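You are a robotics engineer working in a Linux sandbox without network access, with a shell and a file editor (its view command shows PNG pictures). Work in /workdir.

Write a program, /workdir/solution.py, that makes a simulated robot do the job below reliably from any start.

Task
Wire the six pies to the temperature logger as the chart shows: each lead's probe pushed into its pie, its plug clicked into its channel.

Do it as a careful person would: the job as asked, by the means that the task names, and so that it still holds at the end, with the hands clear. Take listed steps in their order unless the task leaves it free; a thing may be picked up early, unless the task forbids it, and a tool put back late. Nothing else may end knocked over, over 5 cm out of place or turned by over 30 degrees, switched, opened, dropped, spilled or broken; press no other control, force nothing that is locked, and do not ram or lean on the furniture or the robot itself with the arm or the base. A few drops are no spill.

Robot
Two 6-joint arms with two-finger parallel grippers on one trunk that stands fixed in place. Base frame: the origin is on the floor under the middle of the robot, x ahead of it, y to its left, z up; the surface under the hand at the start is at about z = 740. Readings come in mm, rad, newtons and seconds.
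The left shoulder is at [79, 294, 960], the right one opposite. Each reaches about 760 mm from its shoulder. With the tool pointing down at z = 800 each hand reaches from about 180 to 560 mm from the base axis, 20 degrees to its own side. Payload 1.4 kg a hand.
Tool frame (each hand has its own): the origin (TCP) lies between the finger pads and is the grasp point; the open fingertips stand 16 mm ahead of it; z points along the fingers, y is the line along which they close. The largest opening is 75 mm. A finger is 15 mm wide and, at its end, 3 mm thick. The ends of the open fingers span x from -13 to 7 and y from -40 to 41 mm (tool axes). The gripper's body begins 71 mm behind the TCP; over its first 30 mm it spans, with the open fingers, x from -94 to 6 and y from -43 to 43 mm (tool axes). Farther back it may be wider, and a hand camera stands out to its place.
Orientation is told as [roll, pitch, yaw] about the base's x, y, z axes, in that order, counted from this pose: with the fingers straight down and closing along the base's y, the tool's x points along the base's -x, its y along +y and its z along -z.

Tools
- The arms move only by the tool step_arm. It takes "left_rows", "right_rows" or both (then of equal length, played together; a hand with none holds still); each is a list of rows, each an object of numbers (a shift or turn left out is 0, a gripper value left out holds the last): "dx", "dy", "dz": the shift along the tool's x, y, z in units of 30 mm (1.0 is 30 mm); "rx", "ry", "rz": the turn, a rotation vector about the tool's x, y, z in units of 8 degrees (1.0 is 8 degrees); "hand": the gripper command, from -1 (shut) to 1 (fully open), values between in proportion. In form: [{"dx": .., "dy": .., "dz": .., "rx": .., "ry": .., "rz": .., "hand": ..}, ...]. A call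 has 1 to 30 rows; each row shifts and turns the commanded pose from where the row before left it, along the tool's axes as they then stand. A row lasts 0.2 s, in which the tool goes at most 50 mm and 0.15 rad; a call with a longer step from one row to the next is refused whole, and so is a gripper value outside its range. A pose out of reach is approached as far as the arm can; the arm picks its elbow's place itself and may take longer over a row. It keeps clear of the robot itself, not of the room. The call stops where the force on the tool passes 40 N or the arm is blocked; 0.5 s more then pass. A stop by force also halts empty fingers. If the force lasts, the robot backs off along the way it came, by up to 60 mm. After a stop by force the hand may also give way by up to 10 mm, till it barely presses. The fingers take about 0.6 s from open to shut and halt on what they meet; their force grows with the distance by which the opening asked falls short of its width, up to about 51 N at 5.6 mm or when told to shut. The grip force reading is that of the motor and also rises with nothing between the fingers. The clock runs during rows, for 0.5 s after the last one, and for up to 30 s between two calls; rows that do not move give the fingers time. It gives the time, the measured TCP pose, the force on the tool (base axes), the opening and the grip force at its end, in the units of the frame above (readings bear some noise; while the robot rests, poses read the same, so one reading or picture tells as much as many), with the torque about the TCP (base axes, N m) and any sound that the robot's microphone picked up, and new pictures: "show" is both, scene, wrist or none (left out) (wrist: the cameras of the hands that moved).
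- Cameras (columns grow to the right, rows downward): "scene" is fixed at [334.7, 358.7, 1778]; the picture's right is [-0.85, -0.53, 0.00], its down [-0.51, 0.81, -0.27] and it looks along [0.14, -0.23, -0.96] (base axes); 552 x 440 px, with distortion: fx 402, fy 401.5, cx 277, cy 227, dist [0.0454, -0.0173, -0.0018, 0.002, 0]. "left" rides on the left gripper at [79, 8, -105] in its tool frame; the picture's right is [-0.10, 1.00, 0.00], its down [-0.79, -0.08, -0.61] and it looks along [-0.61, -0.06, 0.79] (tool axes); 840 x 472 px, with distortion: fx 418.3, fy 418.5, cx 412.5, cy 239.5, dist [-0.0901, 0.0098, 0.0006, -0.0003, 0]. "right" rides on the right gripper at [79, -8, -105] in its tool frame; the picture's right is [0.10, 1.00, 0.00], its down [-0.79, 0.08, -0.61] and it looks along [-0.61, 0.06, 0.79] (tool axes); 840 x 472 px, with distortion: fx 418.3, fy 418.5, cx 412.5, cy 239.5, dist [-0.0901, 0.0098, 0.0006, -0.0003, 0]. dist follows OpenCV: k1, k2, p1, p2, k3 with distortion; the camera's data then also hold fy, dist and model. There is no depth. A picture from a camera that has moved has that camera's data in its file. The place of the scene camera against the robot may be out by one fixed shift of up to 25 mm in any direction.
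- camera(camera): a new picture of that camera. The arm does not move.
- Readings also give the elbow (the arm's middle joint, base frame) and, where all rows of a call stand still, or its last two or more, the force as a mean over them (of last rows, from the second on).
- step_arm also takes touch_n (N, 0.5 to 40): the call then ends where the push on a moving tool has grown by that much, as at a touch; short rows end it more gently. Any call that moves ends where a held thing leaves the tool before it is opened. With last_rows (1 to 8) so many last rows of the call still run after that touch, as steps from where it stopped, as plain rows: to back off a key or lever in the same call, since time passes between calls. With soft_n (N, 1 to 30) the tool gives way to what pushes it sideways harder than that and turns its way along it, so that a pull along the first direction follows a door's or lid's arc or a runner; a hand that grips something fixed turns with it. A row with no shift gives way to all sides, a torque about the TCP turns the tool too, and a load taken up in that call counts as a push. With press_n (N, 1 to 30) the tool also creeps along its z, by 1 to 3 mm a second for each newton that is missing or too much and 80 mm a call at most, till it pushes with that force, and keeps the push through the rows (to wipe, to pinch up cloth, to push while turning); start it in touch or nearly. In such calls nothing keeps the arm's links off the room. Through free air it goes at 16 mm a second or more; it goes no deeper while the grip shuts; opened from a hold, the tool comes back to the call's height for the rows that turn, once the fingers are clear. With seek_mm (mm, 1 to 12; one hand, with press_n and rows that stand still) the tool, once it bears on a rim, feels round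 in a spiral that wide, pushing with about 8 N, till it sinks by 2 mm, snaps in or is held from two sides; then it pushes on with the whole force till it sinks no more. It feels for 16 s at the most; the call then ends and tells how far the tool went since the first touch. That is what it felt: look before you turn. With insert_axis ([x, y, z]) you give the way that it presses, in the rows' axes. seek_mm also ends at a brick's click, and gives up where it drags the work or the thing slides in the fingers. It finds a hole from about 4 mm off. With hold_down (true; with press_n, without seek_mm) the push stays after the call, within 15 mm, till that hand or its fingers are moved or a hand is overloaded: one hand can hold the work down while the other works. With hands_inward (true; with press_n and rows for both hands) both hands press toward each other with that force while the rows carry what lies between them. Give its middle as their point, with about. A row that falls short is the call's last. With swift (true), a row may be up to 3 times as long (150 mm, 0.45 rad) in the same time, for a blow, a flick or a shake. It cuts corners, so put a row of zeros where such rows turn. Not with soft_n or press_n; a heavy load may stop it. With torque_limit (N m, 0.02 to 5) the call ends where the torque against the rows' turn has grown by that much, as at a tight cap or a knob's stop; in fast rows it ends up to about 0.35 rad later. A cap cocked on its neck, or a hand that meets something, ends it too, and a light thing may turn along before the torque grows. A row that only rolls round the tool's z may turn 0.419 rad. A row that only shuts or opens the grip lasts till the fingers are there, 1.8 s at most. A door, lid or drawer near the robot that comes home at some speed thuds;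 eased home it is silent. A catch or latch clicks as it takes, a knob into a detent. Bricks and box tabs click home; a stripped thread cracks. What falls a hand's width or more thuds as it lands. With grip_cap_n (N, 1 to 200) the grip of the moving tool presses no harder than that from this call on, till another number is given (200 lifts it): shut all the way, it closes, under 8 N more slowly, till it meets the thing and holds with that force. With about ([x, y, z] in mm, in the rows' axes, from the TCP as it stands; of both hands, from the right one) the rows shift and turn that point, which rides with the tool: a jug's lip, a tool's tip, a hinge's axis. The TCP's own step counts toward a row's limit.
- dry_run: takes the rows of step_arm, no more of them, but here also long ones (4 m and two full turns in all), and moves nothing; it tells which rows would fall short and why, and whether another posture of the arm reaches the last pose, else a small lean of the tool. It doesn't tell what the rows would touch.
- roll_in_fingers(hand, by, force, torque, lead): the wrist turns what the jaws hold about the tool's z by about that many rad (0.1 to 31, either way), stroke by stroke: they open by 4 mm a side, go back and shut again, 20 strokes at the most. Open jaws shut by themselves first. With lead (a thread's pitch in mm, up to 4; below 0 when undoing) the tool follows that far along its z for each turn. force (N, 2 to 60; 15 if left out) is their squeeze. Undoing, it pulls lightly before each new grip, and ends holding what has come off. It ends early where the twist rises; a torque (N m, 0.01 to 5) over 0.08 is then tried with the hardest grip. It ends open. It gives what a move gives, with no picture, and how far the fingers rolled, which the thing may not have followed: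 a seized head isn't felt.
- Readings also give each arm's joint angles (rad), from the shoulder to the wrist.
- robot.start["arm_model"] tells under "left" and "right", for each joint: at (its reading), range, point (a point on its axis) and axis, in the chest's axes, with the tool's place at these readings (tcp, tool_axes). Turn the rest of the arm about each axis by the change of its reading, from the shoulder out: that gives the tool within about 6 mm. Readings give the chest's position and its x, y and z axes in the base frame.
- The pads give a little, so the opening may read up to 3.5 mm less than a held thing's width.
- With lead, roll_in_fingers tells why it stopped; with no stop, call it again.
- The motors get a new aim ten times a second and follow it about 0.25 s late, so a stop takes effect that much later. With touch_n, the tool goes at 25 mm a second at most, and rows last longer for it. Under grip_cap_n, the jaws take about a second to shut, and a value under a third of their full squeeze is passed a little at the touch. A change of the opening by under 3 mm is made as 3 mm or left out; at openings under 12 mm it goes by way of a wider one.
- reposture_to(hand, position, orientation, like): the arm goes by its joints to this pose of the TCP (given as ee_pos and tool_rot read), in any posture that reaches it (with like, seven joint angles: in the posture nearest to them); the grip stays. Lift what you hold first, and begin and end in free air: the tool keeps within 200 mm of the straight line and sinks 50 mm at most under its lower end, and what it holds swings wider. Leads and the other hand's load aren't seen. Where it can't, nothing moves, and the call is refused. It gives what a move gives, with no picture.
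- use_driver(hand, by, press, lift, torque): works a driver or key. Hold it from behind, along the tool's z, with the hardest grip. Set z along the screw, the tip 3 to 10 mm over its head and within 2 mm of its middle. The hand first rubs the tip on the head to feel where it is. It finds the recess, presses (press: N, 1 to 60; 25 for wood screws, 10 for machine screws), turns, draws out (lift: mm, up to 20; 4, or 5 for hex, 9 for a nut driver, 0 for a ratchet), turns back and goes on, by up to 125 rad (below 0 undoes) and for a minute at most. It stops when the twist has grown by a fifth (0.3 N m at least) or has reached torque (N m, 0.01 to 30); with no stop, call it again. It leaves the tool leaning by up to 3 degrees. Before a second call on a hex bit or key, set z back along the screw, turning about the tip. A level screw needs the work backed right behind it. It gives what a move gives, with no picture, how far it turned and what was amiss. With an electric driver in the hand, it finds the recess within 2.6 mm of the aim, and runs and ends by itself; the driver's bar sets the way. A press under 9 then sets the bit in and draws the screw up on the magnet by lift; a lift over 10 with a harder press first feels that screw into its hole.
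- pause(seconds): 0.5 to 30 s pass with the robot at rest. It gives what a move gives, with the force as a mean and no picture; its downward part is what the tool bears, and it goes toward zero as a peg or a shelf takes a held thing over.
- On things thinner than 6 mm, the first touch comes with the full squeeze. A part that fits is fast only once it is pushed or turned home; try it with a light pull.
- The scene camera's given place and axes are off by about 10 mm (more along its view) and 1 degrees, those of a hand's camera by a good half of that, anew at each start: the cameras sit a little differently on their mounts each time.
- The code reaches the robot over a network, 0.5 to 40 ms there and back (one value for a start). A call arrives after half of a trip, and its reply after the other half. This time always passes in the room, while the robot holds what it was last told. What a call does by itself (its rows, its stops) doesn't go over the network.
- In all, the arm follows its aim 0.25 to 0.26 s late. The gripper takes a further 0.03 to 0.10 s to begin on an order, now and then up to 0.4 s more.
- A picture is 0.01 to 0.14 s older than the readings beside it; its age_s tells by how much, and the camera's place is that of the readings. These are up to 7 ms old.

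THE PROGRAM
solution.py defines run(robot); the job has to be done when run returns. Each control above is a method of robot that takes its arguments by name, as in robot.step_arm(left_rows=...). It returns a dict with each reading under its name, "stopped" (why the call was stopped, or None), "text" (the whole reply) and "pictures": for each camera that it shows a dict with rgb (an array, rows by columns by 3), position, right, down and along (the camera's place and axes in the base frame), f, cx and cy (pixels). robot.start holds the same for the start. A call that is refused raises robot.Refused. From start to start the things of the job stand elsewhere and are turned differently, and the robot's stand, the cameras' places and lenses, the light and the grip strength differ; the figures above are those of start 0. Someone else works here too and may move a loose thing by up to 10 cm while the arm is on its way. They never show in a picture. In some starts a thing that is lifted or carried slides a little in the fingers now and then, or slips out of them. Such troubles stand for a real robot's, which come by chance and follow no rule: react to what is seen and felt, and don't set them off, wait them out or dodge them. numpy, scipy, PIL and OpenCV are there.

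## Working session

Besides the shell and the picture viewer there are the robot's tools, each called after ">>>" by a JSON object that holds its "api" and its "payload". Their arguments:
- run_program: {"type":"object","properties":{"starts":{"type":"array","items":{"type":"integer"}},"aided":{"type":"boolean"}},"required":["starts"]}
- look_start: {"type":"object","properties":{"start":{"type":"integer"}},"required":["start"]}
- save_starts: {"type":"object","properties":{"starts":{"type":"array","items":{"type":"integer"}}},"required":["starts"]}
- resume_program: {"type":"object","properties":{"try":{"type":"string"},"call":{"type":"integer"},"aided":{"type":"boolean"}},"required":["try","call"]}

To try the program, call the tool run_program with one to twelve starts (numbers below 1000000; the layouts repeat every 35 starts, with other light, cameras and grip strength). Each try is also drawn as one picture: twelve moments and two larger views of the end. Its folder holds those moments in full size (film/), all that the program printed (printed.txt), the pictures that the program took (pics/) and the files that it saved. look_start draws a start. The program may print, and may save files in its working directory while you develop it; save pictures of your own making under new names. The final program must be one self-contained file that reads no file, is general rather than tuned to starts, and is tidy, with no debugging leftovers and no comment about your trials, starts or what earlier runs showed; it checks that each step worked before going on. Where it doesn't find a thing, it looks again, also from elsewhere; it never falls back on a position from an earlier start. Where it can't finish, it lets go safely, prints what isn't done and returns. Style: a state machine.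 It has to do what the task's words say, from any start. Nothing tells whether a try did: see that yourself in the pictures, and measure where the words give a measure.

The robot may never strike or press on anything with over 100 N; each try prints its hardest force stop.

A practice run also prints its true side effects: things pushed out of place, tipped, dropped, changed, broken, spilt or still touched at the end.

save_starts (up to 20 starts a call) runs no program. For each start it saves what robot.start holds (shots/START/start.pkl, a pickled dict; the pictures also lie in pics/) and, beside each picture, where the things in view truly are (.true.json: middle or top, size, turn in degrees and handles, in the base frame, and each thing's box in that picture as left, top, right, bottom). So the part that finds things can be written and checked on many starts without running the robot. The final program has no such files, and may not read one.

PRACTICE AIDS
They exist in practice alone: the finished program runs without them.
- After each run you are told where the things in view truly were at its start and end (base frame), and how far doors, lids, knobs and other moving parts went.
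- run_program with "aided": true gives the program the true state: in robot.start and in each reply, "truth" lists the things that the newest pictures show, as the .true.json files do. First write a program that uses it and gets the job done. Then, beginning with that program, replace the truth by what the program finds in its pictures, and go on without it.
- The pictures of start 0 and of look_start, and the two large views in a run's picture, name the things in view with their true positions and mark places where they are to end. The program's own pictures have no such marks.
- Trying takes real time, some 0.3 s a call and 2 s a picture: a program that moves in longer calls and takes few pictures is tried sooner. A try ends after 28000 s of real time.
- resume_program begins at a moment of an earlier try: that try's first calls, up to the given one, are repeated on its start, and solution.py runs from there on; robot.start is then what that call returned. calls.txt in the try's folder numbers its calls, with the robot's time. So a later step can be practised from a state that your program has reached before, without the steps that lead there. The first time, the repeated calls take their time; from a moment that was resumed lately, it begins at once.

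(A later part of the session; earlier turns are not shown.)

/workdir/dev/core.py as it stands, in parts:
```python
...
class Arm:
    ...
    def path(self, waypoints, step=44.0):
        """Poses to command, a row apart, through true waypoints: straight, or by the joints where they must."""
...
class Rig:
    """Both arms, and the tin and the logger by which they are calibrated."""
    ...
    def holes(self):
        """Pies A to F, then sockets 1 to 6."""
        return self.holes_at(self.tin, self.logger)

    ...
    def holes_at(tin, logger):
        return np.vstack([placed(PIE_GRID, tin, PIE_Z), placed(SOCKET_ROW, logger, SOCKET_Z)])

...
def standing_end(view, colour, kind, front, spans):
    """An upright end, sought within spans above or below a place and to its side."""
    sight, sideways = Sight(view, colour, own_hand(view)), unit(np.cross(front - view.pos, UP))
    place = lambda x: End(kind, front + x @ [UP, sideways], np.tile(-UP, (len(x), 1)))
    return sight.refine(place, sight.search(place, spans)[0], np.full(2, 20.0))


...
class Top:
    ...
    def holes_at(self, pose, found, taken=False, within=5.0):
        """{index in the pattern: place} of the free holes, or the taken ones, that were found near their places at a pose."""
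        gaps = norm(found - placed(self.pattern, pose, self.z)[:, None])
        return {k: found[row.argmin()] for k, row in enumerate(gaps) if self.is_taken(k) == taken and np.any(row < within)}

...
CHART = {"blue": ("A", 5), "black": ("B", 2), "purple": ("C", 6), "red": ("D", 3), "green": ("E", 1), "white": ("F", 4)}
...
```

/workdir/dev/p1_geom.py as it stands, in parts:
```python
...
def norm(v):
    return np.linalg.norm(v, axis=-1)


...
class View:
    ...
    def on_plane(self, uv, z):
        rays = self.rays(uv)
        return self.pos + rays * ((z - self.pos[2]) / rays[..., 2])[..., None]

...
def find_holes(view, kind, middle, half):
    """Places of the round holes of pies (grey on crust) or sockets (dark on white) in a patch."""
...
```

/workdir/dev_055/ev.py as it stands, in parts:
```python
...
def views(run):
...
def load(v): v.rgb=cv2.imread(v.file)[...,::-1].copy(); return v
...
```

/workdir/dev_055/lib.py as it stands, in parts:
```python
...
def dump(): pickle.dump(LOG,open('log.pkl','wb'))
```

```bash
cd /workdir; cat dev/p6_pivot.py; grep -n "def standing_end" -A32 dev/p3_ends.py; grep -n "def find_holes" -A48 dev/p1_geom.py; grep -n "def hand_clearance" -A28 dev/p5_pick.py
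```

```text
# ---------------------------------------------------------------- swinging an end in the fingers
#
# An end is picked up crosswise to the fingers, but it goes in upright. The other hand's
# fingertip swings it in a light grip; its swing is the angle from the fingers to its pin.

PUSHING_EDGE = np.array([6.0, 0, 5])     # the point of the shut fingers that bears on the pin
LEVER = 8.0                              # how far ahead of the body it bears
FACING = 50                              # the swing at which the pin lies flat on those fingers


def swing_of(held):
    return np.degrees(np.arctan2(held.axis[..., 0], held.axis[..., 2]))


def swung(held, swing):
    axis = about_y(swing) @ UP
    return End(held.kind, held.grip + GRIP_TO_FRONT[held.kind] * axis, axis)


def pusher_pose(holder, meeting, held, swing, lead=0.0, back=0.0):
    """Pose of the other hand whose fingers hold the pin at a swing; lead is added along its push."""
    push, along = about_y(FACING) @ [-1, 0, 0], np.array([0.0, holder.side, 0])
    R = np.c_[push, np.cross(along, push), along]
    contact = swung(held, swing).front + about_y(swing) @ [PIN_RADIUS[held.kind] - lead, 0, LEVER]
    return meeting[0] + meeting[1] @ (contact - R @ (PUSHING_EDGE + [0, 0, back])), meeting[1] @ R


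def plan_meeting(rig, holder, held, tether):
    """A pose of the holding hand, beside the tin, at which both arms have room and the lead stays slack."""
    pusher, s = rig.other(holder), holder.side
    options = np.array(list(itertools.product((-10, -50, 30), (190, 160, 130, 90), (35, 45, 25), (20, 10, 30))), float)
    dx, dy, yaw, tilt = options.T
    p = np.c_[rig.tin[0] + dx, rig.tin[1] + s * dy, np.full(len(dx), 935)]
    R = rot(np.radians(-20 * s) * about_z(-s * yaw)[..., 0]) @ leaning(-s * yaw, tilt)
    room = holder.room(p, R)
    for swing, lead, back in ((120, 0, 80), (120, 0, 0), (25, 20, 0)):
        room = np.minimum(room, pusher.room(*pusher_pose(holder, (p, R), held, swing, lead, back)))
    cost = np.abs(options - options[0]) @ [3e-4, 4e-4, 6e-4, 6e-4] - np.minimum(room, .2)
    if tether is not None:
        cost += .003 * np.maximum(norm(p - tether) - 290, 0)
    best = cost.argmin()
    H.log("meeting", options[best], f"room {room[best]:.2f}")  # dev
    return p[best], R[best]


class SideSight(Sight):
    """A Sight of a held end against the room. Its pin counts more, as a black body hardly shows on the dark floor."""

    def __init__(self, view, colour):
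        super().__init__(view, colour, back=13)
        if colour == "black":
            self.layers[..., 3] = 1

    def quality(self, end):
        outline, seen = super().quality(end)
        pin, axis = PIN_LENGTH[end.kind], end.axis[:, None]
        points = end.front[:, None] + np.r_[np.linspace(2, pin - 3, 8), -4.5, -3, pin + 2, pin + 4][:, None] * axis
        aside = 3 * unit(np.cross(points - self.view.pos, axis))
        left, middle, right = (self.view.sample(points + k * aside, self.logs)[0] for k in (-1, 0, 1))
        ridge = np.clip(np.sum((middle - left) * (middle - right), -1), 0, np.minimum(norm(middle - left), norm(middle - right)) ** 2)
        return .75 * outline + ridge / (ridge + .1) @ np.repeat([1, -1], [8, 4]) / 32, seen


def from_the_side(view, colour, held, shift, swings, about):
    """The held end in a view whose pose is given in the holder's tool frame.

    It is sought within shift of its place, and swung by between two angles about a point so far ahead of its grip."""
    sight, swinging = SideSight(view, colour), near_held(swung(held, swing_of(held) + np.mean(swings)))

    def place(x):
        end = swinging(x)
        return End(end.kind, end.front - about * (end.axis - held.axis), end.axis)

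    for reach in (shift, 2 * shift):
        x, quality = sight.search(place, (reach, reach, 0, int(np.ptp(swings)) // 4 + 1, 0))
        if quality > .45:
            break
    return sight.refine(place, x, np.array([20, 20, .5, 50, .3]))


def watch(holder, colour, held, shift, swings, about=0.0):
    """The held end as the other hand's camera sees it."""
    view = holder.rig.other(holder).look()
    p, R = holder.pose
    view.pos, view.R = (view.pos - p) @ R, R.T @ view.R
    found = from_the_side(view, colour, held, shift, swings, about)
    H.log("watch", found.grip, f"swing {swing_of(found):.1f} q{found.quality:.2f} seen{found.seen:.2f} w{holder.width}")  # dev
    H.draw(view, [found], "watch", 90, 1)  # dev
    if found.quality < .3 or not holding(holder):
        raise Trouble("the held %s %s is not seen from the side" % (colour, held.kind))
    return found


def loosen(arm):
    for _ in range(3):
        arm.stay(opening=0, grip_cap_n=LIGHT_GRIP)
        if arm.squeeze < 13:
            return
        arm.stay(2, opening=0, grip_cap_n=FULL_GRIP)
    raise Trouble("the grip does not loosen")


def meet(rig, holder, held, tether):
    """Bring the held end and the other hand's shut fingers near each other."""
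    pusher = rig.other(holder)
    meeting = plan_meeting(rig, holder, held, tether)
    p, R = holder.pose
    raised = nearest_in_reach(holder, np.r_[p[:2], max(p[2], 890)], R, meeting)
    waiting = pusher_pose(holder, meeting, held, 120, back=130)
    rig.drive({holder: holder.path([raised, meeting], step=24),
               pusher: pusher.path([nearest_in_reach(pusher, *waiting, pusher_pose(holder, meeting, held, 120))])}, 0)


def pivot(rig, holder, colour, held, least, wanted, most):
    """Swing the held end toward wanted, till it is under most; the end in the tool frame."""
    pusher, meeting = rig.other(holder), holder.pose
    swing = swing_of(held)
    pose = lambda end, swing, lead=0, back=0: pusher_pose(holder, meeting, end, swing, lead, back)
    pusher.move(pose(held, swing + 30, back=50), pose(held, swing + 30), step=25)
    seen = first = watch(holder, colour, held, 9, (-28, 14), about=GRIP_TO_FRONT[held.kind])
    swing, lead = swing_of(seen), 8.0
    for _ in range(3):
        pusher.nudge(*pose(first, swing + 8))
        loosen(holder)
        for _ in range(8):
            aim = max(wanted, swing - 35, least + .35 * (swing - least))
            pusher.nudge(*pose(first, aim, lead), free=False)
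            seen = watch(holder, colour, seen, 5, (aim - swing - 25, 10))
            swing = swing_of(seen)
            lever = ((pusher.pose[0] + pusher.pose[1] @ PUSHING_EDGE - holder.pose[0]) @ holder.pose[1] - seen.front) @ seen.axis  # dev
            H.log(f"aim {aim:.0f} lead {lead:.1f} lever {lever:.1f} slid", seen.grip - first.grip, pusher.force, holder.squeeze)  # dev
            if swing < min(wanted + 5, most):
                break
            lead = min(lead + np.clip(.6 * np.radians(swing - aim) * GRIP_TO_FRONT[held.kind], -7, 6), 26)
        holder.stay(opening=0, grip_cap_n=FULL_GRIP)
        pusher.nudge(*pose(first, swing + 25), free=False)
        seen = watch(holder, colour, seen, 5, (-12, 16))
        swing = swing_of(seen)
        if swing < most + 1.5:
            break
    deeper = min(first.grip[2] - held.grip[2] + 4, 0)        # by more than the two arms disagree
    slid = (seen.grip - first.grip) * [1, 0, .5] + deeper * UP
    return swung(End(held.kind, held.front + slid, held.axis), swing)


def part(rig, holder):
    """Take the other hand away from the held end and home."""
    pusher = rig.other(holder)
    p, R = pusher.pose
    pusher.move(nearest_in_reach(pusher, p - 70 * R[:, 2] + 15 * UP, R, home_pose(pusher)), home_pose(pusher))
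315:def standing_end(view, colour, kind, front, spans):
316-    """An upright end, sought within spans above or below a place and to its side."""
317-    sight, sideways = Sight(view, colour, own_hand(view)), unit(np.cross(front - view.pos, UP))
318-    place = lambda x: End(kind, front + x @ [UP, sideways], np.tile(-UP, (len(x), 1)))
319-    return sight.refine(place, sight.search(place, spans)[0], np.full(2, 20.0))
320-
321-
322-def near_held(held):
323-    """Placing near a held end, in the tool frame: along it, across it, toward a finger, swung and skewed."""
324-    sideways = np.array([0.0, 1, 0])
325-    across = unit(np.cross(sideways, held.axis))
326-
327-    def place(x):
328-        axis = unit(about_y(2 * x[:, 3]) @ held.axis + .04 * x[:, 4:] * sideways)
329-        return End(held.kind, held.grip + x[:, :3] @ [held.axis, across, sideways] + GRIP_TO_FRONT[held.kind] * axis, axis)
330-    return place
264:def find_holes(view, kind, middle, half):
265-    """Places of the round holes of pies (grey on crust) or sockets (dark on white) in a patch."""
266-    step = .7
267-    z = PIE_Z if kind == "pie" else SOCKET_Z
268-    grid = plane_grid(middle[0] - half[0], middle[0] + half[0], middle[1] - half[1], middle[1] + half[1], z, step)
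269-    image, seen = view.sample(grid)
270-    red, green, blue = cv2.split(cv2.GaussianBlur(image.astype(np.float32) + 3, (0, 0), .6 / step))
271-    warmth = (red - blue) / (red + blue)
272-    if kind == "pie":
273-        level, fits, kernel = red - blue, seen & (warmth > .2), ring_kernel(4.8 / step, 8 / step)
274-    else:
275-        level, fits, kernel = green, seen & (warmth < .22) & (green > 45), ring_kernel(5.3 / step, 6.3 / step)
276-    around = cv2.erode(level * fits, kernel)
277-    score = (around - level) / np.maximum(cv2.dilate(level, kernel), 5) * (around > 8)
278-    n = int(4.5 / step)
279-    offsets = np.stack(np.mgrid[-n:n + 1, -n:n + 1], -1)
280-    holes = []
281-    for i, j in np.argwhere((score == cv2.dilate(score, np.ones((11, 11)))) & (score > .2)):
282-        if n <= i < score.shape[0] - n and n <= j < score.shape[1] - n:
283-            depth = (around[i, j] - level[i - n:i + n + 1, j - n:j + n + 1]) / (around[i, j] - level[i, j])
284-            weight = np.clip(depth - .25, 0, .5) * (norm(offsets) <= n)
285-            if 2 * step * np.sqrt(np.sum(weight > .25) / np.pi) > 2.9:
286-                holes.append(grid[i, j] + np.r_[step * np.tensordot(weight, offsets) / weight.sum(), 0])
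287-    return np.reshape(holes, (-1, 3))
288-
289-
290-def match_pattern(model, found, reach, warp, tolerance):
291-    """Pairs {model index: found index} under the best shift (up to reach) and turn or scale (up to warp)."""
292-    model, found = model[:, 0] + 1j * model[:, 1], found[:, 0] + 1j * found[:, 1]
293-    best, pairs = 0, {}
294-    for i, j in itertools.combinations(range(len(model)), 2):
295-        factor = (found[:, None] - found[None]) / (model[i] - model[j])
296-        for a, b in np.argwhere(np.abs(factor - 1) < warp):
297-            moved = (model - model[i]) * factor[a, b] + found[a]
298-            shift = abs(moved.mean() - model.mean())
299-            gaps = np.abs(moved[:, None] - found[None])
300-            near = gaps.min(1) < tolerance
301-            score = near.sum() - gaps.min(1)[near].sum() / tolerance / 3 - .4 * shift / reach
302-            if shift < reach and score > best:
303-                best, pairs = score, {k: gaps[k].argmin() for k in np.flatnonzero(near)}
304-    return pairs
305-
306-
307-def find_fingertip(rgb, guess):
308-    """Pixel of the tip of a dark finger that points up the picture near guess, or None."""
309-    x0, y0 = int(guess[0]) - 50, int(guess[1]) - 55
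310-    patch = cv2.GaussianBlur(rgb[y0:y0 + 135, x0:x0 + 100].astype(np.float32), (0, 0), .7).max(-1)
311-    patch = cv2.resize(patch, None, fx=4, fy=4, interpolation=cv2.INTER_CUBIC)
312-    dark, light = np.percentile(patch[-120:], 12), np.median(patch[:240])
24:def hand_clearance(rig, p, R, opening):
25-    return rig.clearance(p[..., None, :] + hand_points(opening) @ inverse(R)).min(-1)
26-
27-
28-def runs_underneath(rig, sight, end):
29-    """Whether the lead is seen to run straight from this end to the logger, on a course that goes well under it."""
30-    pose, low, high = rig.boxes()[2]
31-    back = BODY_LENGTH[end.kind] + np.arange(0, 190, 10)
32-    strand = (end.along(-back) - np.r_[pose[:2], 0]) @ about_z(pose[2])
33-    distance = box_distance(strand[:, :2], low[:2], high[:2])
34-    edge = back[np.argmax(distance < 12)]
35-    lead = sight.band(end, sight.own, -edge, 30 - edge, np.arange(-5, 6))
36-    H.log("underneath", round(-distance.min()), len(lead) and lead.max(1).mean())  # dev
37-    return end.sure and distance.min() < -8 and len(lead) > 0 and lead.max(1).mean() > .7
38-
39-
40-def ends_in_view(rig, arm, colour, kinds, middle, half, thorough):
41-    """The ends in a patch; if thorough, also those that hang in a lead or lie hard by the tin or the logger."""
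42-    furniture = [placed(box_corners(low, high), pose, 0) for pose, low, high in rig.boxes()]
43-    if thorough:
44-        tops = [corners[1::2] for corners in furniture[:3]]
45-        furniture[:3] = [.85 * top + .15 * top.mean(0) for top in tops]
46-    standing = [box_corners(hole - 12, hole + [12, 12, 55]) for hole in rig.holes[list(rig.standing)]]
47-    view = arm.look()
48-    sight = Sight(view, colour, furniture + standing + own_hand(view))
49-    ends = lying_ends(sight, kinds, middle, half, thorough)
50-    hooked = len(ends) > 1 and any(runs_underneath(rig, sight, end) for end in ends[:2])
51-    for end in ends:
52-        end.hooked = hooked
```

```bash
cd /workdir; cat dev/ev.py; cat dev/pic.py; cat dev/t70.py; sed -n 1,80p dev/harness.py 2>/dev/null || ls dev | head -150 | tr '\n' ' '
```

```text
import sys,time,pickle,glob,json; sys.path.insert(0,'dev')
from core import *
import harness as H
np.set_printoptions(precision=1,suppress=True,linewidth=200)
def views(run):
    out=[]; fh=open(f'runs/{run}/views.pkl','rb')
    files={f:np.array(json.load(open(f))['position']) for f in glob.glob(f'runs/{run}/pics/*t.json')}
    used=set()
    while 1:
        try: v=pickle.load(fh)
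        except EOFError: break
        c=[f for f in sorted(files) if f.endswith(v.arm+'.json') and f not in used and norm(files[f]-v.read_pose[0])<.2]
        if not c: continue
        used.add(c[0]); v.file=c[0][:-4]+'png'; out.append(v)
    return out
def load(v): v.rgb=cv2.imread(v.file)[...,::-1].copy(); return v
def truths(vs):
    T={}
    for v in vs:
        for t in v.truth or []:
            if t['name'].endswith(('plug','probe')):
                c,k=t['name'].split(); ax=-about_z(t['yaw']+90)[:,0]
                if ax[0]>0: ax=-ax
                T.setdefault((c,k),End(k,np.array(t['centre'])+ax*(11 if k=='plug' else 6),ax))
    return T
class FakeRig(Rig):
    def __init__(s,v): s.tin,s.logger=v.tin,v.logger
def one(run):
    vs=views(run); T=truths(vs); rows=[]
    for v in vs:
        if v.tag not in('over','close','hover') and not(run.startswith('012') and v.n in(65,67,69,71)and v.tin is not None and v.width>20): continue
        load(v); furn=[placed(box_corners(lo,hi),pose,0) for pose,lo,hi in FakeRig(v).boxes()[:3]]
        for c in COL[v.arm]:
            if (c,'plug') not in T or (c,'probe') not in T: continue
            s=Sight(v,c,furn+own_hand(v)); mid=(T[c,'plug'].middle+T[c,'probe'].middle)/2
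            es=lying_ends(s,('plug','probe'),(380,mid[1]),(210,220))
            for k in('plug','probe'):
                t=T[c,k]; pts=t.along(np.linspace(-45,PIN_LENGTH[k]+8,9))[None]+np.array([[[0,14,0]],[[0,-14,0]]])
                sh,se=v.sample(pts,s.shown); vis=(sh*se).mean()
                near=[e for e in es if norm(e.middle-t.middle)<27 and all(norm(e.middle-t.middle)<=norm(e.middle-T[c,j].middle)+14 for j in('plug','probe'))]
                e=min(near,key=lambda e:(e.kind!=k,-e.score)) if near else None
                if e is not None: e.used=True
                st='miss' if e is None else 'ok' if e.kind==k and e.axis@t.axis>.9 else 'flip' if e.kind==k else 'kind'
                rows.append((run,v.n,v.tag,c,k,st,vis,e,v))
            for e in es:
                if not hasattr(e,'used'): rows.append((run,v.n,v.tag,c,e.kind,'false',1,e,v))
    return rows
COL={'left':('green','blue','red'),'right':('black','white')}
if __name__=='__main__':
    from multiprocessing import Pool
    if len(sys.argv)>1: COL={'left':(),'right':('black','white')}
    rows=sum(Pool(2).map(one,[r.split('/')[-1] for r in sorted(glob.glob('runs/013*'))+['runs/012_start0']]),[])
    from collections import Counter
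    for c in('green','blue','red','black','white'):
        r=[x for x in rows if x[3]==c and x[6]>.95]
        if r: print(c,dict(Counter((x[5],bool(x[7] and x[7].sure)) for x in r)),'ok score pct',np.percentile([x[7].score for x in r if x[5]=='ok'],[0,5,50]).round(2).tolist(),'q',np.percentile([x[7].quality for x in r if x[5]=='ok'],[0,5,50]).round(2).tolist())
    bad=[x for x in rows if x[5]!='ok' and (x[6]>.95 and x[5]=='miss' or x[7] and x[7].sure)]
    ims=[]
    for x in bad[:36]:
        e=x[7] or truths(views(x[0]))[x[3],x[4]]
        im=H.draw(x[8],[e],None,55,2); cv2.putText(im,f'{x[0][-1]}.{x[1]} {x[3]} {x[4]} {x[5]}',(2,14),0,.5,(255,255,255),1)
        if x[7]: cv2.putText(im,f's{e.score:.2f} q{e.quality:.2f} f{e.filled:.2f} l{e.lead:.2f}',(2,212),0,.42,(255,255,255),1)
        ims.append(im)
    print(len(bad))
    while len(ims)%6: ims.append(ims[0]*0)
    if ims: cv2.imwrite('tmp/m.png',np.vstack([np.hstack(ims[i:i+6]) for i in range(0,len(ims),6)]))
# python3 dev/pic.py cols scale run:n run:n ...   (nearest view at or after call n)
import sys; sys.path.insert(0,'dev')
from ev import *
cols,sc=int(sys.argv[1]),float(sys.argv[2]); ims=[]; V={}
for a in sys.argv[3:]:
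    run,ns=a.split(':'); run=run.replace('_','_start')
    V.setdefault(run,views(run))
    for n in ns.split(','):
        v=next(v for v in V[run] if v.n>=int(n)); im=cv2.resize(H.draw(load(v),[],None,None,1),None,fx=sc,fy=sc,interpolation=cv2.INTER_AREA)
        cv2.putText(im,f'{run[9:]} {v.n} {v.tag}',(3,13),0,.45,(0,255,255),1); ims.append(im)
while len(ims)%cols: ims.append(ims[0]*0)
cv2.imwrite('tmp/m.png',np.vstack([np.hstack(ims[i:i+cols]) for i in range(0,len(ims),cols)]))
import sys,re,pickle,glob,numpy as np; sys.path.insert(0,'/workdir/dev')
from core import *
n=0;runs=0
for d in sorted(sum((glob.glob(f'runs/{r}_*') for r in sys.argv[1:]),[])):
    try: fh=open(d+'/views.pkl','rb')
    except OSError: continue
    T={};done=set();runs+=1
    while 1:
        try: v=pickle.load(fh)
        except EOFError: break
        if v.tag.endswith('release'): done.add(' '.join(v.tag.split('_')[:2]))
        for t in v.truth or []:
            if t['name'] in done: T.setdefault(t['name'],[]).append(int(t['centre'][2]))
    for k,z in T.items():
        n+=1; s=807 if 'plug' in k else 798
        if max(z[0],z[-1])>s: print(d[5:],k,z[0]-s,z[-1]-s)
print(runs,n)
# development only: logging proxy + checkpoints
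import pickle, time, glob, os, json
import numpy as np
np.set_printoptions(precision=1,suppress=True,linewidth=200)
class Proxy:
    def __init__(s,robot):
        s.__dict__['r']=robot; s.start=robot.start; s.Refused=robot.Refused; s.n=0; s.t=robot.start['t']; s.last=robot.start; s.truth={}; s.npic=0
        s.note(robot.start)
    def note(s,o):
        for t in o.get('truth',[]): s.truth[t['name']]=t
    def __getstate__(s): return dict(n=s.n,t=s.t,truth=s.truth,npic=s.npic)
    def __setstate__(s,d): s.__dict__.update(d)
    def __getattr__(s,name):
        if name.startswith('_') or name=='r': raise AttributeError(name)
        def f(**k):
            o=getattr(s.r,name)(**k); s.n+=1; s.note(o)
            if 't' in o: s.t=o['t']; s.last=o
            with open('trace.txt','a') as fh:
                extra=[l for l in o['text'].split('\n') if not l.startswith(('left_','right_','chest','t:'))]
                kk={a:(len(b) if a.endswith('rows') else b) for a,b in k.items()}
                hs=[h for h in('left','right') if h+'_rows' in k and h+'_ee_pos' in o]
                print(s.n,s.t,name,kk,*[f"{o[h+'_ee_pos']} F{o[h+'_force']} w{o[h+'_width']} g{o[h+'_gripper_force']}" for h in hs],*extra if name!='camera' else [],file=fh)
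            return o
        return f
ROBOT=None
def log(*a):
    with open('log.txt','a') as fh: print(f'[{ROBOT.n} {ROBOT.t:.0f}]',*a,file=fh)
def wrap(robot):
    global ROBOT; ROBOT=Proxy(robot); return ROBOT
def save(obj,tag):
    os.makedirs('ck',exist_ok=True)
    for a in getattr(obj,'rig',obj).arms:
        for v in a.sightings: v.rgb=np.zeros((1,1,3),np.uint8)
    pickle.dump(obj,open(f'ck/{ROBOT.n}_{tag}.pkl','wb')); log('checkpoint',tag)
def load(path,robot):
    global ROBOT
    obj=pickle.load(open(glob.glob('/workdir/runs/'+path)[0],'rb'))
    p=obj.robot if hasattr(obj,'robot') else obj.rig.robot
    p.__dict__['r']=robot; p.start=robot.start; p.Refused=robot.Refused; p.last=robot.start; ROBOT=p
    return obj
def draw(view,ends,name=None,crop=None,sc=2,pts=()):
    import cv2, core
    im=(255*(view.rgb[...,::-1]/255.)**.7).astype(np.uint8)
    im=cv2.resize(im,None,fx=sc,fy=sc,interpolation=cv2.INTER_CUBIC)
    P=lambda p:tuple(np.round((view.project(p)+.5)*sc*8-4).astype(int).tolist())
    for e,col in zip(ends,[(0,255,255),(255,0,255),(255,255,0),(0,0,255)]*3):
        L=core.BODY_LENGTH[e.kind]
        for s,t in [(0,5.5),(0,-5.5),(-L,5.5),(-L,-5.5),(-L/2,5.5),(-L/2,-5.5),(0,0),(core.PIN_LENGTH[e.kind],0)]:
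            cv2.circle(im,P(e.strip(view,np.array(float(s)),np.array(float(t)))),12,col,-1,cv2.LINE_AA,3)
    for p in pts: cv2.circle(im,P(p),12,(0,255,0),-1,cv2.LINE_AA,3)
    if crop:
        c=(view.project(ends[0].front if len(ends) else pts[0])*sc).astype(int); h=crop*sc
        im=cv2.copyMakeBorder(im,h,h,h,h,0); c=np.clip(c,0,np.array(view.rgb.shape[1::-1])*sc); im=im[c[1]:c[1]+2*h,c[0]:c[0]+2*h]
    if name: os.makedirs('dbg',exist_ok=True); cv2.imwrite(f'dbg/{ROBOT.n:04d}_{name}.png',im)
    return im

def seen(view):
    import copy
    v=copy.copy(view); del v.rgb; v.arm=view.arm.name; v.mount=view.arm.camera_mount; v.n=ROBOT.n; v.tag=TAG
    v.truth=ROBOT.last.get('truth'); v.tin,v.logger=view.arm.rig.tin,view.arm.rig.logger
    with open('views.pkl','ab') as fh: pickle.dump(v,fh)
TAG=''
def truth_end(colour,kind):
    t=ROBOT.truth.get(f'{colour} {kind}')
    return t and (t['centre'],t.get('yaw',0)+90,t.get('tilt'))

def record(name,item):
    with open(name+'.pkl','ab') as fh: pickle.dump((ROBOT.n,item),fh)
def records(path):
    with open(path,'rb') as fh:
        while True:
            try: yield pickle.load(fh)
            except EOFError: return
STOP=None
def state(job):
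    global TAG
    t=job.task; TAG=f"{t.colour}_{t.kind}_{job.state}" if t and job.state!='choose' else job.state
    tr=t and ROBOT.truth.get(f'{t.colour} {t.kind}')
    log('STATE',TAG,f'cpu{time.process_time():.0f}',*((tr['centre'],tr.get('tilt')) if tr and job.state in('choose','approach','recover') else ()))
    if job.state!='survey':
```

```bash
cd /workdir; cat dev/p2_arm.py
```

```text
# ---------------------------------------------------------------- the arms

STIFFNESS = np.array([80.0, 80, 80, 12, 10, 10])                 # of the joints, N m/rad
STICKING = np.radians([.22, .33, .18, .25, .2, .25])              # how far each joint trails its aim
PLAY = np.array([.5, .03, .03, .05, .3, .3])                      # degrees by which its true angle differs from view to view
MOST_WOUND = .31                                                  # a joint much farther from its aim counts as blocked
# The controller keeps these spheres round the left hand (centre in its tool frame, radius) out of these boxes.
HAND_SPHERES = np.array([[76, 14, -132, 46], [-30, 20, -65, 75], [-30, -20, -65, 75], [-12, 49, -187, 28],
                         [-12, -49, -187, 28], [4, 38, -4, 34], [4, -38, -4, 34]], float)
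FRAME_BOXES = np.array([[[-500, -420, 0], [142, 420, 845]], [[-500, 266, 0], [89, 334, 983]]], float)


class Trouble(Exception):
    """A step did not work."""


def room_from_frame(p, R, side):
    """How far a hand stays from the robot's own frame, with 200 mm counted like a radian of a joint's room."""
    mirror = [1, side, 1]
    centres = (p[..., None, :] + (HAND_SPHERES[:, :3] * mirror) @ inverse(R)) * mirror
    gaps = np.minimum(*(box_distance(centres, *box) for box in FRAME_BOXES)) - HAND_SPHERES[:, 3]
    return (gaps.min(-1) - 4) / 200


class Arm:
    """One arm. Poses (p, R) are true ones; read and commanded poses are in the motors' terms."""

    def __init__(self, rig, name):
        start = rig.robot.start
        self.rig, self.name = rig, name
        self.side = 1 if name == "left" else -1
        self.kin = Kinematics(start["arm_model"][name], np.array(start["chest position"]))
        self.base = self.kin.points[0]
        self.errors = Errors(Errors.MEAN.copy())
        self.direction = np.zeros(6)
        self.turning_point = None
        self.sag = np.zeros(6)
        self.read(start)
        self.commanded, self.in_step = self.read_pose, True     # in_step: whether the commanded pose is known exactly
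        camera = View(start["pictures"][name])
        p, R = self.read_pose
        self.mount = (camera.pos - p) @ R, R.T @ camera.R
        self.wood = wood_colour(camera.rgb)
        self.fingertips = []          # (point in the tool frame, pixel)
        self.sightings = []           # views in which holes were measured

    def read(self, reply):
        name = self.name
        self.q = np.array(reply[name + "_joint angles"])[self.kin.used]
        R = Rotation.from_euler("xyz", reply[name + "_tool_rot"]).as_matrix() @ FINGERS_DOWN
        self.read_pose = np.array(reply[name + "_ee_pos"], float), R
        self.force = np.array(reply[name + "_force"], float)
        self.torque = np.array(reply[name + "_ft_torque"], float)
        self.width, self.squeeze = reply[name + "_width"], reply[name + "_gripper_force"]
        if self.turning_point is None:
            self.turning_point = self.q
        travel = self.q - self.turning_point
        self.direction = np.clip(self.direction + np.where(np.abs(travel) > .004, travel / .006, 0), -1, 1)
        self.turning_point = np.where(np.abs(travel) > .004, self.q, self.turning_point)

    @property
    def pose(self):
        return self.errors.correct(Posture(self.kin, self.q, self.direction), *self.read_pose)

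    @property
    def camera_mount(self):
        """The camera's true place and axes in the tool frame."""
        return self.errors.mounted(*self.mount)

    def reading_for(self, p, R):
        """Pose to command, joint angles and room to the limits for true poses."""
        aim_p, aim_R, q = np.asarray(p, float), R, self.q
        for _ in range(3):
            q, _ = self.kin.solve(aim_p, aim_R, q)
            direction = np.clip(self.direction + (q - self.q) / .006, -1, 1)
            true_p, true_R = self.errors.correct(Posture(self.kin, q, direction), aim_p, aim_R)
            aim_p, aim_R = aim_p + p - true_p, R @ inverse(true_R) @ aim_R
        q, room = self.kin.solve(aim_p, aim_R, q)
        return aim_p, aim_R, q, np.minimum(room, room_from_frame(aim_p, aim_R, self.side))

    def room(self, p, R):
        return self.reading_for(p, R)[3]

    def accepts(self, poses):
        """Whether the controller would take the tool through some poses to command."""
        commanded = self.commanded
        rows = self.rows(poses)
        self.commanded = commanded
        return "fall short" not in self.rig.robot.dry_run(**{self.name + "_rows": rows})["text"]

    def reaches(self, *poses):
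        return self.accepts([self.reading_for(*pose)[:2] for pose in poses])

    def path(self, waypoints, step=44.0):
        """Poses to command, a row apart, through true waypoints: straight, or by the joints where they must."""
        poses, (p0, R0), q0 = [], self.commanded, self.q
        for p, R in waypoints:
            p1, R1, q1, room = self.reading_for(p, R)
            if room < 0:
                raise Trouble("a pose is out of the %s arm's reach" % self.name)
            swing = rotvec(R0.T @ R1)
            n = max(1, int(np.ceil(max(norm(p1 - p0) / step, norm(swing) / min(.13, step / 150)))))
            share = np.arange(1, n + 1)[:, None] / n
            ps, Rs = p0 + share * (p1 - p0), R0 @ rot(share * swing)
            if n > 2 and self.kin.solve(ps, Rs, q0 + share * (q1 - q0))[1].min() < .005:
                share = np.arange(1, 2 * n + 1)[:, None] / (2 * n)
                ps, Rs = self.kin.forward(q0 + share * (q1 - q0))[:2]
                ps[-1], Rs[-1] = p1, R1
            poses += zip(ps, Rs)
            p0, R0, q0 = p1, R1, q1
        return poses

    def in_short_steps(self, poses):
        """The poses to command, with more between them where a row would be too long."""
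        steps = []
        for (p0, R0), (p1, R1) in zip([self.commanded] + poses, poses):
            swing = rotvec(R0.T @ R1)
            n = int(max(norm(p1 - p0) / 46, norm(swing) / .14)) + 1
            steps += [(p0 + k / n * (p1 - p0), R0 @ rot(k / n * swing)) for k in range(1, n + 1)]
        return steps

    def rows(self, poses, opening=None):
        """Rows of step_arm that lead through poses to command."""
        rows = []
        for p, R in poses:
            p0, R0 = self.commanded
            values = np.r_[(p - p0) @ R0 / 30, np.degrees(rotvec(R0.T @ R)) / 8]
            rows.append(dict(zip(("dx", "dy", "dz", "rx", "ry", "rz"), map(float, values))))
            if opening is not None:
                rows[-1]["hand"] = min(2 * opening / FULL_OPENING - 1, 1.0)
            self.commanded = p, R
        return rows

    def move(self, *waypoints, step=44.0, opening=None, **options):
        return self.rig.drive({self: self.path(waypoints, step)}, opening, **options)

    def get_in_step(self):
        """Command the present aim outright, so that the rows start from a known one again."""
        p, R = self.commanded
        angles = Rotation.from_matrix(R @ FINGERS_DOWN).as_euler("xyz")
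        like = np.insert(self.q, 2, 0)
        with contextlib.suppress(self.rig.robot.Refused):
            self.read(self.rig.robot.reposture_to(hand=self.name, position=p.tolist(), orientation=angles.tolist(), like=like.tolist()))
            self.in_step = True
        H.log("in step", self.name, self.read_pose[0] - p)  # dev

    def joints_for(self, pose):
        return self.kin.solve(*pose, self.q)[0]

    def learn_sag(self, way, trust):
        """Note how far the joints hang from their aims, having last moved the given way (-1 to 1)."""
        trailing = self.joints_for(self.commanded) - self.joints_for(self.read_pose)
        self.sag = self.sag + trust * (trailing - STICKING * way - self.sag)

    def reading_near(self, p, R):
        """The pose that will be read at a true pose nearby."""
        now_p, now_R = self.pose
        return self.read_pose[0] + p - now_p, R @ now_R.T @ self.read_pose[1]

    def nudge(self, p, R, free=True, step=10.0):
        """A short move to a true pose that allows for the joints' sag and friction."""
        q, goal = self.joints_for(self.read_pose), self.joints_for(self.reading_near(p, R))
        way = np.sign(goal - q) * (np.abs(goal - q) > .0005)
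        distance = norm(p - self.pose[0])
        if distance > 60:
            raise Trouble("the %s arm has not followed its commands" % self.name)
        shares = np.r_[np.linspace(0, 1, 2 + int(distance / step))[1:], 1]
        aims = q + shares[:, None] * (goal - q) + self.sag + STICKING * way
        reply = self.rig.drive({self: list(zip(*self.kin.forward(aims)[:2]))}, contact=True)
        if free and not reply["stopped"]:
            self.learn_sag(way, .5 * np.abs(way))
        H.log("nudge", self.name, f"asked {distance:.1f} left", p - self.pose[0], "F", self.force)  # dev
        return reply

    def settle(self, p, R, tolerance=.6, rounds=3):
        """Bring the tool close to a true pose nearby."""
        for _ in range(rounds):
            if norm(self.pose[0] - p) > tolerance:
                self.nudge(p, R)

    def pushing(self, q, force, point, wrist=1.0):
        """The pose to command for a push at a point of the tool, at joint angles q; the wrist does this share of its part."""
        p, R, points, axes = self.kin.forward(q)
        torques = turn(np.cross(axes, ((p + turn(R, point))[..., None, :] - points) / 1000), force)
        wound = torques / STIFFNESS * np.repeat([1, wrist], 3)
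        return self.kin.forward(q + self.sag + wound / np.maximum(np.abs(wound).max(-1, keepdims=True) / MOST_WOUND, 1))[:2]

    def press(self, read_pose, forces, point=np.zeros(3)):
        """Command the tool to stay at a read pose, or pass through several, and push with one force after the other.

        Such a command lies far beyond the tool, and must not be one that the controller would cut short."""
        q = self.joints_for(read_pose)
        if q.ndim > 1:
            q = q + STICKING * np.tanh(np.diff(q, axis=0, prepend=[self.joints_for(self.read_pose)]) / .0005)
        for wrist, share in ((1, 1), (.85, 1), (.7, 1), (.5, 1), (.25, 1), (.5, .8), (.5, .6), (.5, .4)):
            poses = list(zip(*self.pushing(q, share * np.asarray(forces), point, wrist)))
            if not np.any(forces) or self.accepts(poses):
                if wrist < 1: H.log("wrist", wrist, share)  # dev
                return self.rig.drive({self: poses}, contact=True)
        raise Trouble("the %s arm has no room to push" % self.name)

    def relax(self):
        """Stop pushing on whatever the tool touches."""
        self.press(self.read_pose, np.zeros((2, 3)))
        if norm(self.force) > 10 or not self.in_step:
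            self.get_in_step()

    def stay(self, rows=1, opening=None, **options):
        return self.rig.drive({self: [self.commanded] * rows}, opening, contact=True, **options)

    def view(self, picture):
        view = View(picture)
        view.arm, view.q, view.direction = self, self.q, self.direction
        view.width, view.read_pose = self.width, (view.pos, view.R)
        view.wood, view.mount = self.wood, self.camera_mount
        self.locate(view)
        return view

    def locate(self, view):
        posture = Posture(self.kin, view.q, view.direction)
        view.pos, view.R = self.errors.correct(posture, *self.errors.mounted(*view.read_pose))

    def look(self):
        reply = self.rig.robot.camera(camera=self.name)
        view = self.view(reply["pictures"][self.name])
        H.seen(view)  # dev
        return view

    def measure_fingertips(self, view):
        p, R = self.camera_mount
        for sign in (-1, 1):
            point = (FINGERTIP + [0, view.width / 2, 0]) * [1, sign, 1]
            pixel = find_fingertip(view.rgb, view.pixels((point - p) @ R))
            if pixel is not None:
                self.fingertips.append((point, pixel))


class Rig:
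    """Both arms, and the tin and the logger by which they are calibrated."""

    def __init__(self, robot):
        self.robot = robot
        self.arms = self.left, self.right = Arm(self, "left"), Arm(self, "right")
        self.lens = View(robot.start["pictures"]["left"])
        self.tin = self.logger = None        # x, y, yaw
        self.tops = None
        self.standing = {}                   # hole: colour of the end that stands in it
        self.snapped = self.popped = False   # whether an end was heard to go home, or to come out, since these were cleared

    def other(self, arm):
        return self.right if arm is self.left else self.left

    def drive(self, paths, opening=None, contact=False, resume=True, **options):
        """Play paths of one or both arms; the last call's reply.

        Unless contact is meant, a stop is Trouble, and a call that ends early for another reason is resumed once."""
        before = {arm: arm.commanded for arm in paths}
        paths = {arm: arm.in_short_steps(path) for arm, path in paths.items()}
        count = min(max(map(len, paths.values())), 30)
        rows = {arm.name + "_rows": arm.rows((path + path[-1:] * count)[:count], opening) for arm, path in paths.items()}
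        reply = self.robot.step_arm(**rows, **options)
        for arm in self.arms:
            arm.read(reply)
        self.snapped |= "snap" in reply["text"]
        self.popped |= "pop" in reply["text"]
        rest, fell_short = {}, False
        for arm, path in paths.items():
            (p, R), played = arm.read_pose, [before[arm]] + path[:count]
            gaps = [max(norm(p - aim_p), 220 * norm(rotvec(R.T @ aim_R))) for aim_p, aim_R in played]
            rest[arm] = path[count:]
            arm.in_step &= arm.name + " hand out of reach" not in reply["text"]
            if reply["stopped"] or not contact and gaps[-1] > 20:
                H.log("RESYNC", arm.name, reply["stopped"], p - played[-1][0], [l for l in reply["text"].split("\n") if "[" not in l and "width" not in l and "force:" not in l])  # dev
                arm.commanded, arm.in_step, arm.sag = arm.read_pose, False, arm.sag * bool(reply["stopped"])
                rest[arm], fell_short = path[np.argmin(gaps):] * resume, True
            elif not contact:
                way = np.tanh((arm.joints_for(played[-1]) - arm.joints_for(played[-2])) / STICKING)
                arm.learn_sag(way, float(np.abs(way).max() > .5))
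        if reply["stopped"] and not contact:
            raise Trouble(reply["stopped"])
        rest = {arm: path for arm, path in rest.items() if path and not reply["stopped"]}
        return self.drive(rest, opening, contact, resume and not fell_short, **options) if rest else reply

    @property
    def holes(self):
        """Pies A to F, then sockets 1 to 6."""
        return self.holes_at(self.tin, self.logger)

    @staticmethod
    def holes_at(tin, logger):
        return np.vstack([placed(PIE_GRID, tin, PIE_Z), placed(SOCKET_ROW, logger, SOCKET_Z)])

    def boxes(self):
        """Pose, lowest and highest corner of the tin, its pies, the logger and the chart behind it."""
        return [(self.tin, [-96, -128, TABLE_Z], [81, 128, 777]), (self.tin, [-74, -115, 777], [74, 115, 795]),
                (self.logger, [-30, -123, TABLE_Z], [60, 123, SOCKET_Z]), (self.logger, [85, -165, TABLE_Z], [150, 165, 950])]

    def clearance(self, points):
        """Distance of points from the boxes and the standing ends; below 0 inside them."""
        distances = []
        for hole in self.holes[list(self.standing)]:
            offset = points - hole
            offset[..., 2] = np.maximum(offset[..., 2] - 42, 0)
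            distances.append(norm(offset) - BODY_RADIUS)
        for pose, low, high in self.boxes():
            distances.append(box_distance((points - [pose[0], pose[1], 0]) @ about_z(pose[2]), low, high))
        return np.min(distances, 0)

    def calibrate(self):
        """Fit both arms' errors and the places of tin and logger to everything that was measured.

        The joints' play shifts all holes of one view together, and holes that fit badly count less."""
        size = len(Errors.MEAN)
        data = []
        for arm in self.arms:
            views = arm.sightings
            seen = [(i, k, uv) for i, view in enumerate(views) for k, uv in view.holes.items()]
            stack = lambda get: np.array([get(view) for view in views])
            posture = Posture(arm.kin, stack(lambda v: v.q), stack(lambda v: v.direction)) if views else None
            data.append((posture, stack(lambda v: v.read_pose[0]), stack(lambda v: v.read_pose[1]),
                         [np.array(c) for c in zip(*seen)], [np.array(c) for c in zip(*arm.fingertips)]))
        places = np.r_[self.tin, self.logger]

        def misfit(x, which):
            posture, p, R, seen, tips = data[which]
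            scaled = x[6 + which * size:][:size]
            errors, parts = Errors(Errors.MEAN + scaled * Errors.SPREAD), [np.zeros((0, 2))]
            if seen:
                p, R = errors.correct(posture, *errors.mounted(p, R))
                index, hole, uv = seen
                points = self.holes_at(x[:3], x[3:6])[hole]
                parts.append((self.lens.pixels(turn(inverse(R[index]), points - p[index])) - uv) / .7)
            if tips:
                p, R = errors.mounted(*self.arms[which].mount)
                parts.append((self.lens.pixels((tips[0] - p) @ R) - tips[1]) / .5)
            return np.r_[np.vstack(parts).ravel(), scaled]

        x = np.concatenate([places] + [(arm.errors.values - Errors.MEAN) / Errors.SPREAD for arm in self.arms])
        for _ in range(8):
            normal, gradient = np.diag(np.r_[np.full(6, 1e-3), np.zeros(2 * size)]), np.zeros(len(x))
            for which in (0, 1):
                free = np.r_[:6, 6 + which * size:6 + (which + 1) * size]
                r = misfit(x, which)
                J = np.array([misfit(x + 1e-3 * (np.arange(len(x)) == k), which) - r for k in free]) / 1e-3
                of_view = [i for i, view in enumerate(self.arms[which].sightings) for _ in range(2 * len(view.holes))]
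                of_view = np.r_[of_view, np.full(len(r) - len(of_view), np.nan)]
                play = J[6:][Errors.OFFSETS].T * PLAY / Errors.SPREAD[Errors.OFFSETS]
                scatter = np.eye(len(r)) + play @ play.T * (of_view == of_view[:, None])
                weighted = np.linalg.solve(scatter + np.diag(np.linalg.solve(scatter, r) ** 2 / 16 * ~np.isnan(of_view)), J.T).T
                normal[np.ix_(free, free)] += weighted @ J.T
                gradient[free] += weighted @ r
            step = np.linalg.solve(normal, gradient)
            x = x - step
            if np.abs(step).max() < .05:
                break
        self.tin, self.logger = x[:3], x[3:6]
        for which, arm in enumerate(self.arms):
            arm.errors = Errors(Errors.MEAN + x[6 + which * size:][:size] * Errors.SPREAD)
            for view in arm.sightings:
                arm.locate(view)

    @staticmethod
    def fit_view(view, points, pixels):
        """Correct a view's pose by known points."""
        p, R = view.pos, view.R

        def misfit(x):
            view.pos, view.R = p + x[:3], rot(np.radians(x[3:])) @ R
            return np.r_[(view.project(points) - pixels).ravel() / .3, x / np.repeat([30, 6], 3)]

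        misfit(least_squares(misfit, np.zeros(6)).x)

    def row_is_known(self):
        return any(max(view.holes) > 5 for arm in self.arms for view in arm.sightings)

    def identify_holes(self, view, reach, warp):
        """Set view.holes = {index in self.holes: pixel} for the holes that the view shows.

        A part of the row of sockets counts only where it cannot be mistaken for another part."""
        holes, view.holes = self.holes, {}
        for first, kind, half in ((0, "pie", (85, 115)), (6, "socket", (45, 110))):
            pattern = holes[first:first + 6]
            found = find_holes(view, kind, pattern.mean(0), np.add(half, max(reach, 25)))
            pairs = match_pattern(pattern, found, reach, warp, 3 + 30 * warp)
            if len(pairs) >= (3 if kind == "pie" or reach < SOCKET_PITCH / 2 else 6):
                view.holes.update({first + k: view.project(found[j]) for k, j in pairs.items()})
                self.fit_view(view, holes[list(view.holes)], np.array(list(view.holes.values())))
                reach = 14
            reach = reach if self.row_is_known() else 60
        return view.holes
```

```bash
cd /workdir; cat > dev/t90.py <<'EOF'
import sys; sys.path.insert(0,'dev')
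from ev import *
from multiprocessing import Pool
COLS={}
for c,(p,ch) in CHART.items(): COLS["ABCDEF".index(p)]=c; COLS[5+ch]=c
def one(run):
    rows=[]; done=set()
    for v in views(run):
        if v.tag.endswith('release'): done.add(tuple(v.tag.split('_')[:2]))
        if not v.tag.endswith(('inspect','retreat')) or v.width>5: continue
        load(v); holes=Rig.holes_at(v.tin,v.logger)
        c=v.on_plane(np.array([412.,150]),790)
        first=0 if norm(c[:2]-v.tin[:2])<norm(c[:2]-v.logger[:2]) else 6
        kind,ek,pose=('pie','probe',v.tin) if first==0 else ('socket','plug',v.logger)
        found=find_holes(v,kind,pose,(100,130))
        for k in range(first,first+6):
            e=standing_end(v,COLS[k],ek,holes[k],(9,11))
            d=norm(found-holes[k]).min() if len(found) else 99
            rows.append((run,v.n,k,COLS[k],(COLS[k],ek) in done,d,e.quality,e.seen,norm(e.front-holes[k])))
        v.rgb=None
    return rows
if __name__=='__main__':
    runs=[d[5:] for r in sys.argv[1:] for d in sorted(glob.glob(f'runs/{r}_*'))]
    rows=sum(Pool(4).map(one,runs),[])
    pickle.dump(rows,open('tmp/t90.pkl','wb'))
    for c in CHART:
        for first in (0,6):
            for taken in (True,False):
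                r=[x for x in rows if x[3]==c and x[4]==taken and x[2]//6*6==first]
                if r: print(c,first,taken,len(r),'holes',sum(x[5]<5 for x in r),'q',np.percentile([x[6] for x in r],[0,10,50,90,100]).round(2).tolist(),'standing',sum(x[6]>.45 and x[7]>.6 for x in r))
    for x in rows:
        if x[4] and x[5]<5: print(x[:5],np.round(x[5:],2).tolist())
EOF
nproc; ls runs | cut -c1-3 | uniq -c | tail -12; time python3 dev/t90.py 055 056 057 058 059 060 062 2>&1 | tail -80
```

```text
2
      1 051
      1 052
      2 053
     12 054
     12 055
      1 056
      1 057
      1 058
     12 059
     12 060
      1 061
     12 062
blue 0 True 63 holes 1 q [0.3, 0.37, 0.44, 0.51, 0.54] standing 28
blue 0 False 8 holes 6 q [0.12, 0.12, 0.15, 0.21, 0.27] standing 0
blue 6 True 60 holes 7 q [0.36, 0.44, 0.55, 0.64, 0.7] standing 53
blue 6 False 14 holes 13 q [0.14, 0.16, 0.19, 0.24, 0.27] standing 0
black 0 True 68 holes 0 q [0.19, 0.27, 0.32, 0.41, 0.54] standing 4
black 0 False 3 holes 2 q [0.18, 0.19, 0.24, 0.25, 0.25] standing 0
black 6 True 71 holes 4 q [0.4, 0.53, 0.7, 0.79, 0.85] standing 70
black 6 False 3 holes 2 q [0.02, 0.09, 0.38, 0.42, 0.43] standing 0
purple 0 True 67 holes 0 q [0.3, 0.35, 0.41, 0.47, 0.55] standing 11
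purple 0 False 4 holes 1 q [0.15, 0.15, 0.19, 0.24, 0.25] standing 0
purple 6 True 71 holes 0 q [0.35, 0.38, 0.46, 0.53, 0.58] standing 43
purple 6 False 3 holes 2 q [0.07, 0.09, 0.16, 0.21, 0.23] standing 0
red 0 True 55 holes 0 q [0.35, 0.39, 0.44, 0.51, 0.54] standing 23
red 0 False 16 holes 14 q [0.06, 0.08, 0.11, 0.17, 0.22] standing 0
red 6 True 58 holes 0 q [0.17, 0.39, 0.55, 0.65, 0.72] standing 47
red 6 False 16 holes 9 q [0.0, 0.01, 0.2, 0.24, 0.38] standing 0
green 0 True 66 holes 0 q [0.41, 0.42, 0.47, 0.5, 0.56] standing 51
green 0 False 5 holes 3 q [0.07, 0.07, 0.14, 0.16, 0.17] standing 0
green 6 True 70 holes 0 q [0.4, 0.49, 0.57, 0.66, 0.7] standing 66
green 6 False 4 holes 3 q [0.02, 0.07, 0.2, 0.22, 0.23] standing 0
white 0 True 68 holes 0 q [0.31, 0.36, 0.4, 0.48, 0.55] standing 10
white 0 False 3 holes 1 q [0.16, 0.17, 0.22, 0.26, 0.27] standing 0
white 6 True 71 holes 0 q [0.0, 0.18, 0.28, 0.38, 0.47] standing 2
white 6 False 3 holes 2 q [0.12, 0.13, 0.17, 0.22, 0.23] standing 0
('062_start665', 1291, 7, 'black', True) [3.2, 0.6, 1.0, 2.04]
('062_start665', 1293, 7, 'black', True) [2.14, 0.6, 1.0, 1.58]
('062_start665', 1297, 7, 'black', True) [2.36, 0.58, 1.0, 0.57]
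('062_start665', 1351, 7, 'black', True) [3.4, 0.59, 1.0, 2.15]
('062_start668', 1136, 0, 'blue', True) [2.97, 0.41, 1.0, 0.79]
('062_start697', 1101, 10, 'blue', True) [4.17, 0.54, 1.0, 1.73]
('062_start697', 1103, 10, 'blue', True) [3.62, 0.55, 1.0, 6.88]
('062_start697', 1107, 10, 'blue', True) [4.05, 0.46, 0.81, 0.93]
('062_start697', 1148, 10, 'blue', True) [3.97, 0.52, 1.0, 1.4]
('062_start697', 1189, 10, 'blue', True) [3.32, 0.54, 1.0, 1.2]
('062_start697', 1230, 10, 'blue', True) [3.49, 0.53, 1.0, 1.81]
('062_start697', 1236, 10, 'blue', True) [4.04, 0.55, 1.0, 1.68]
real	0m26.688s
user	0m40.950s
sys	0m7.904s
```

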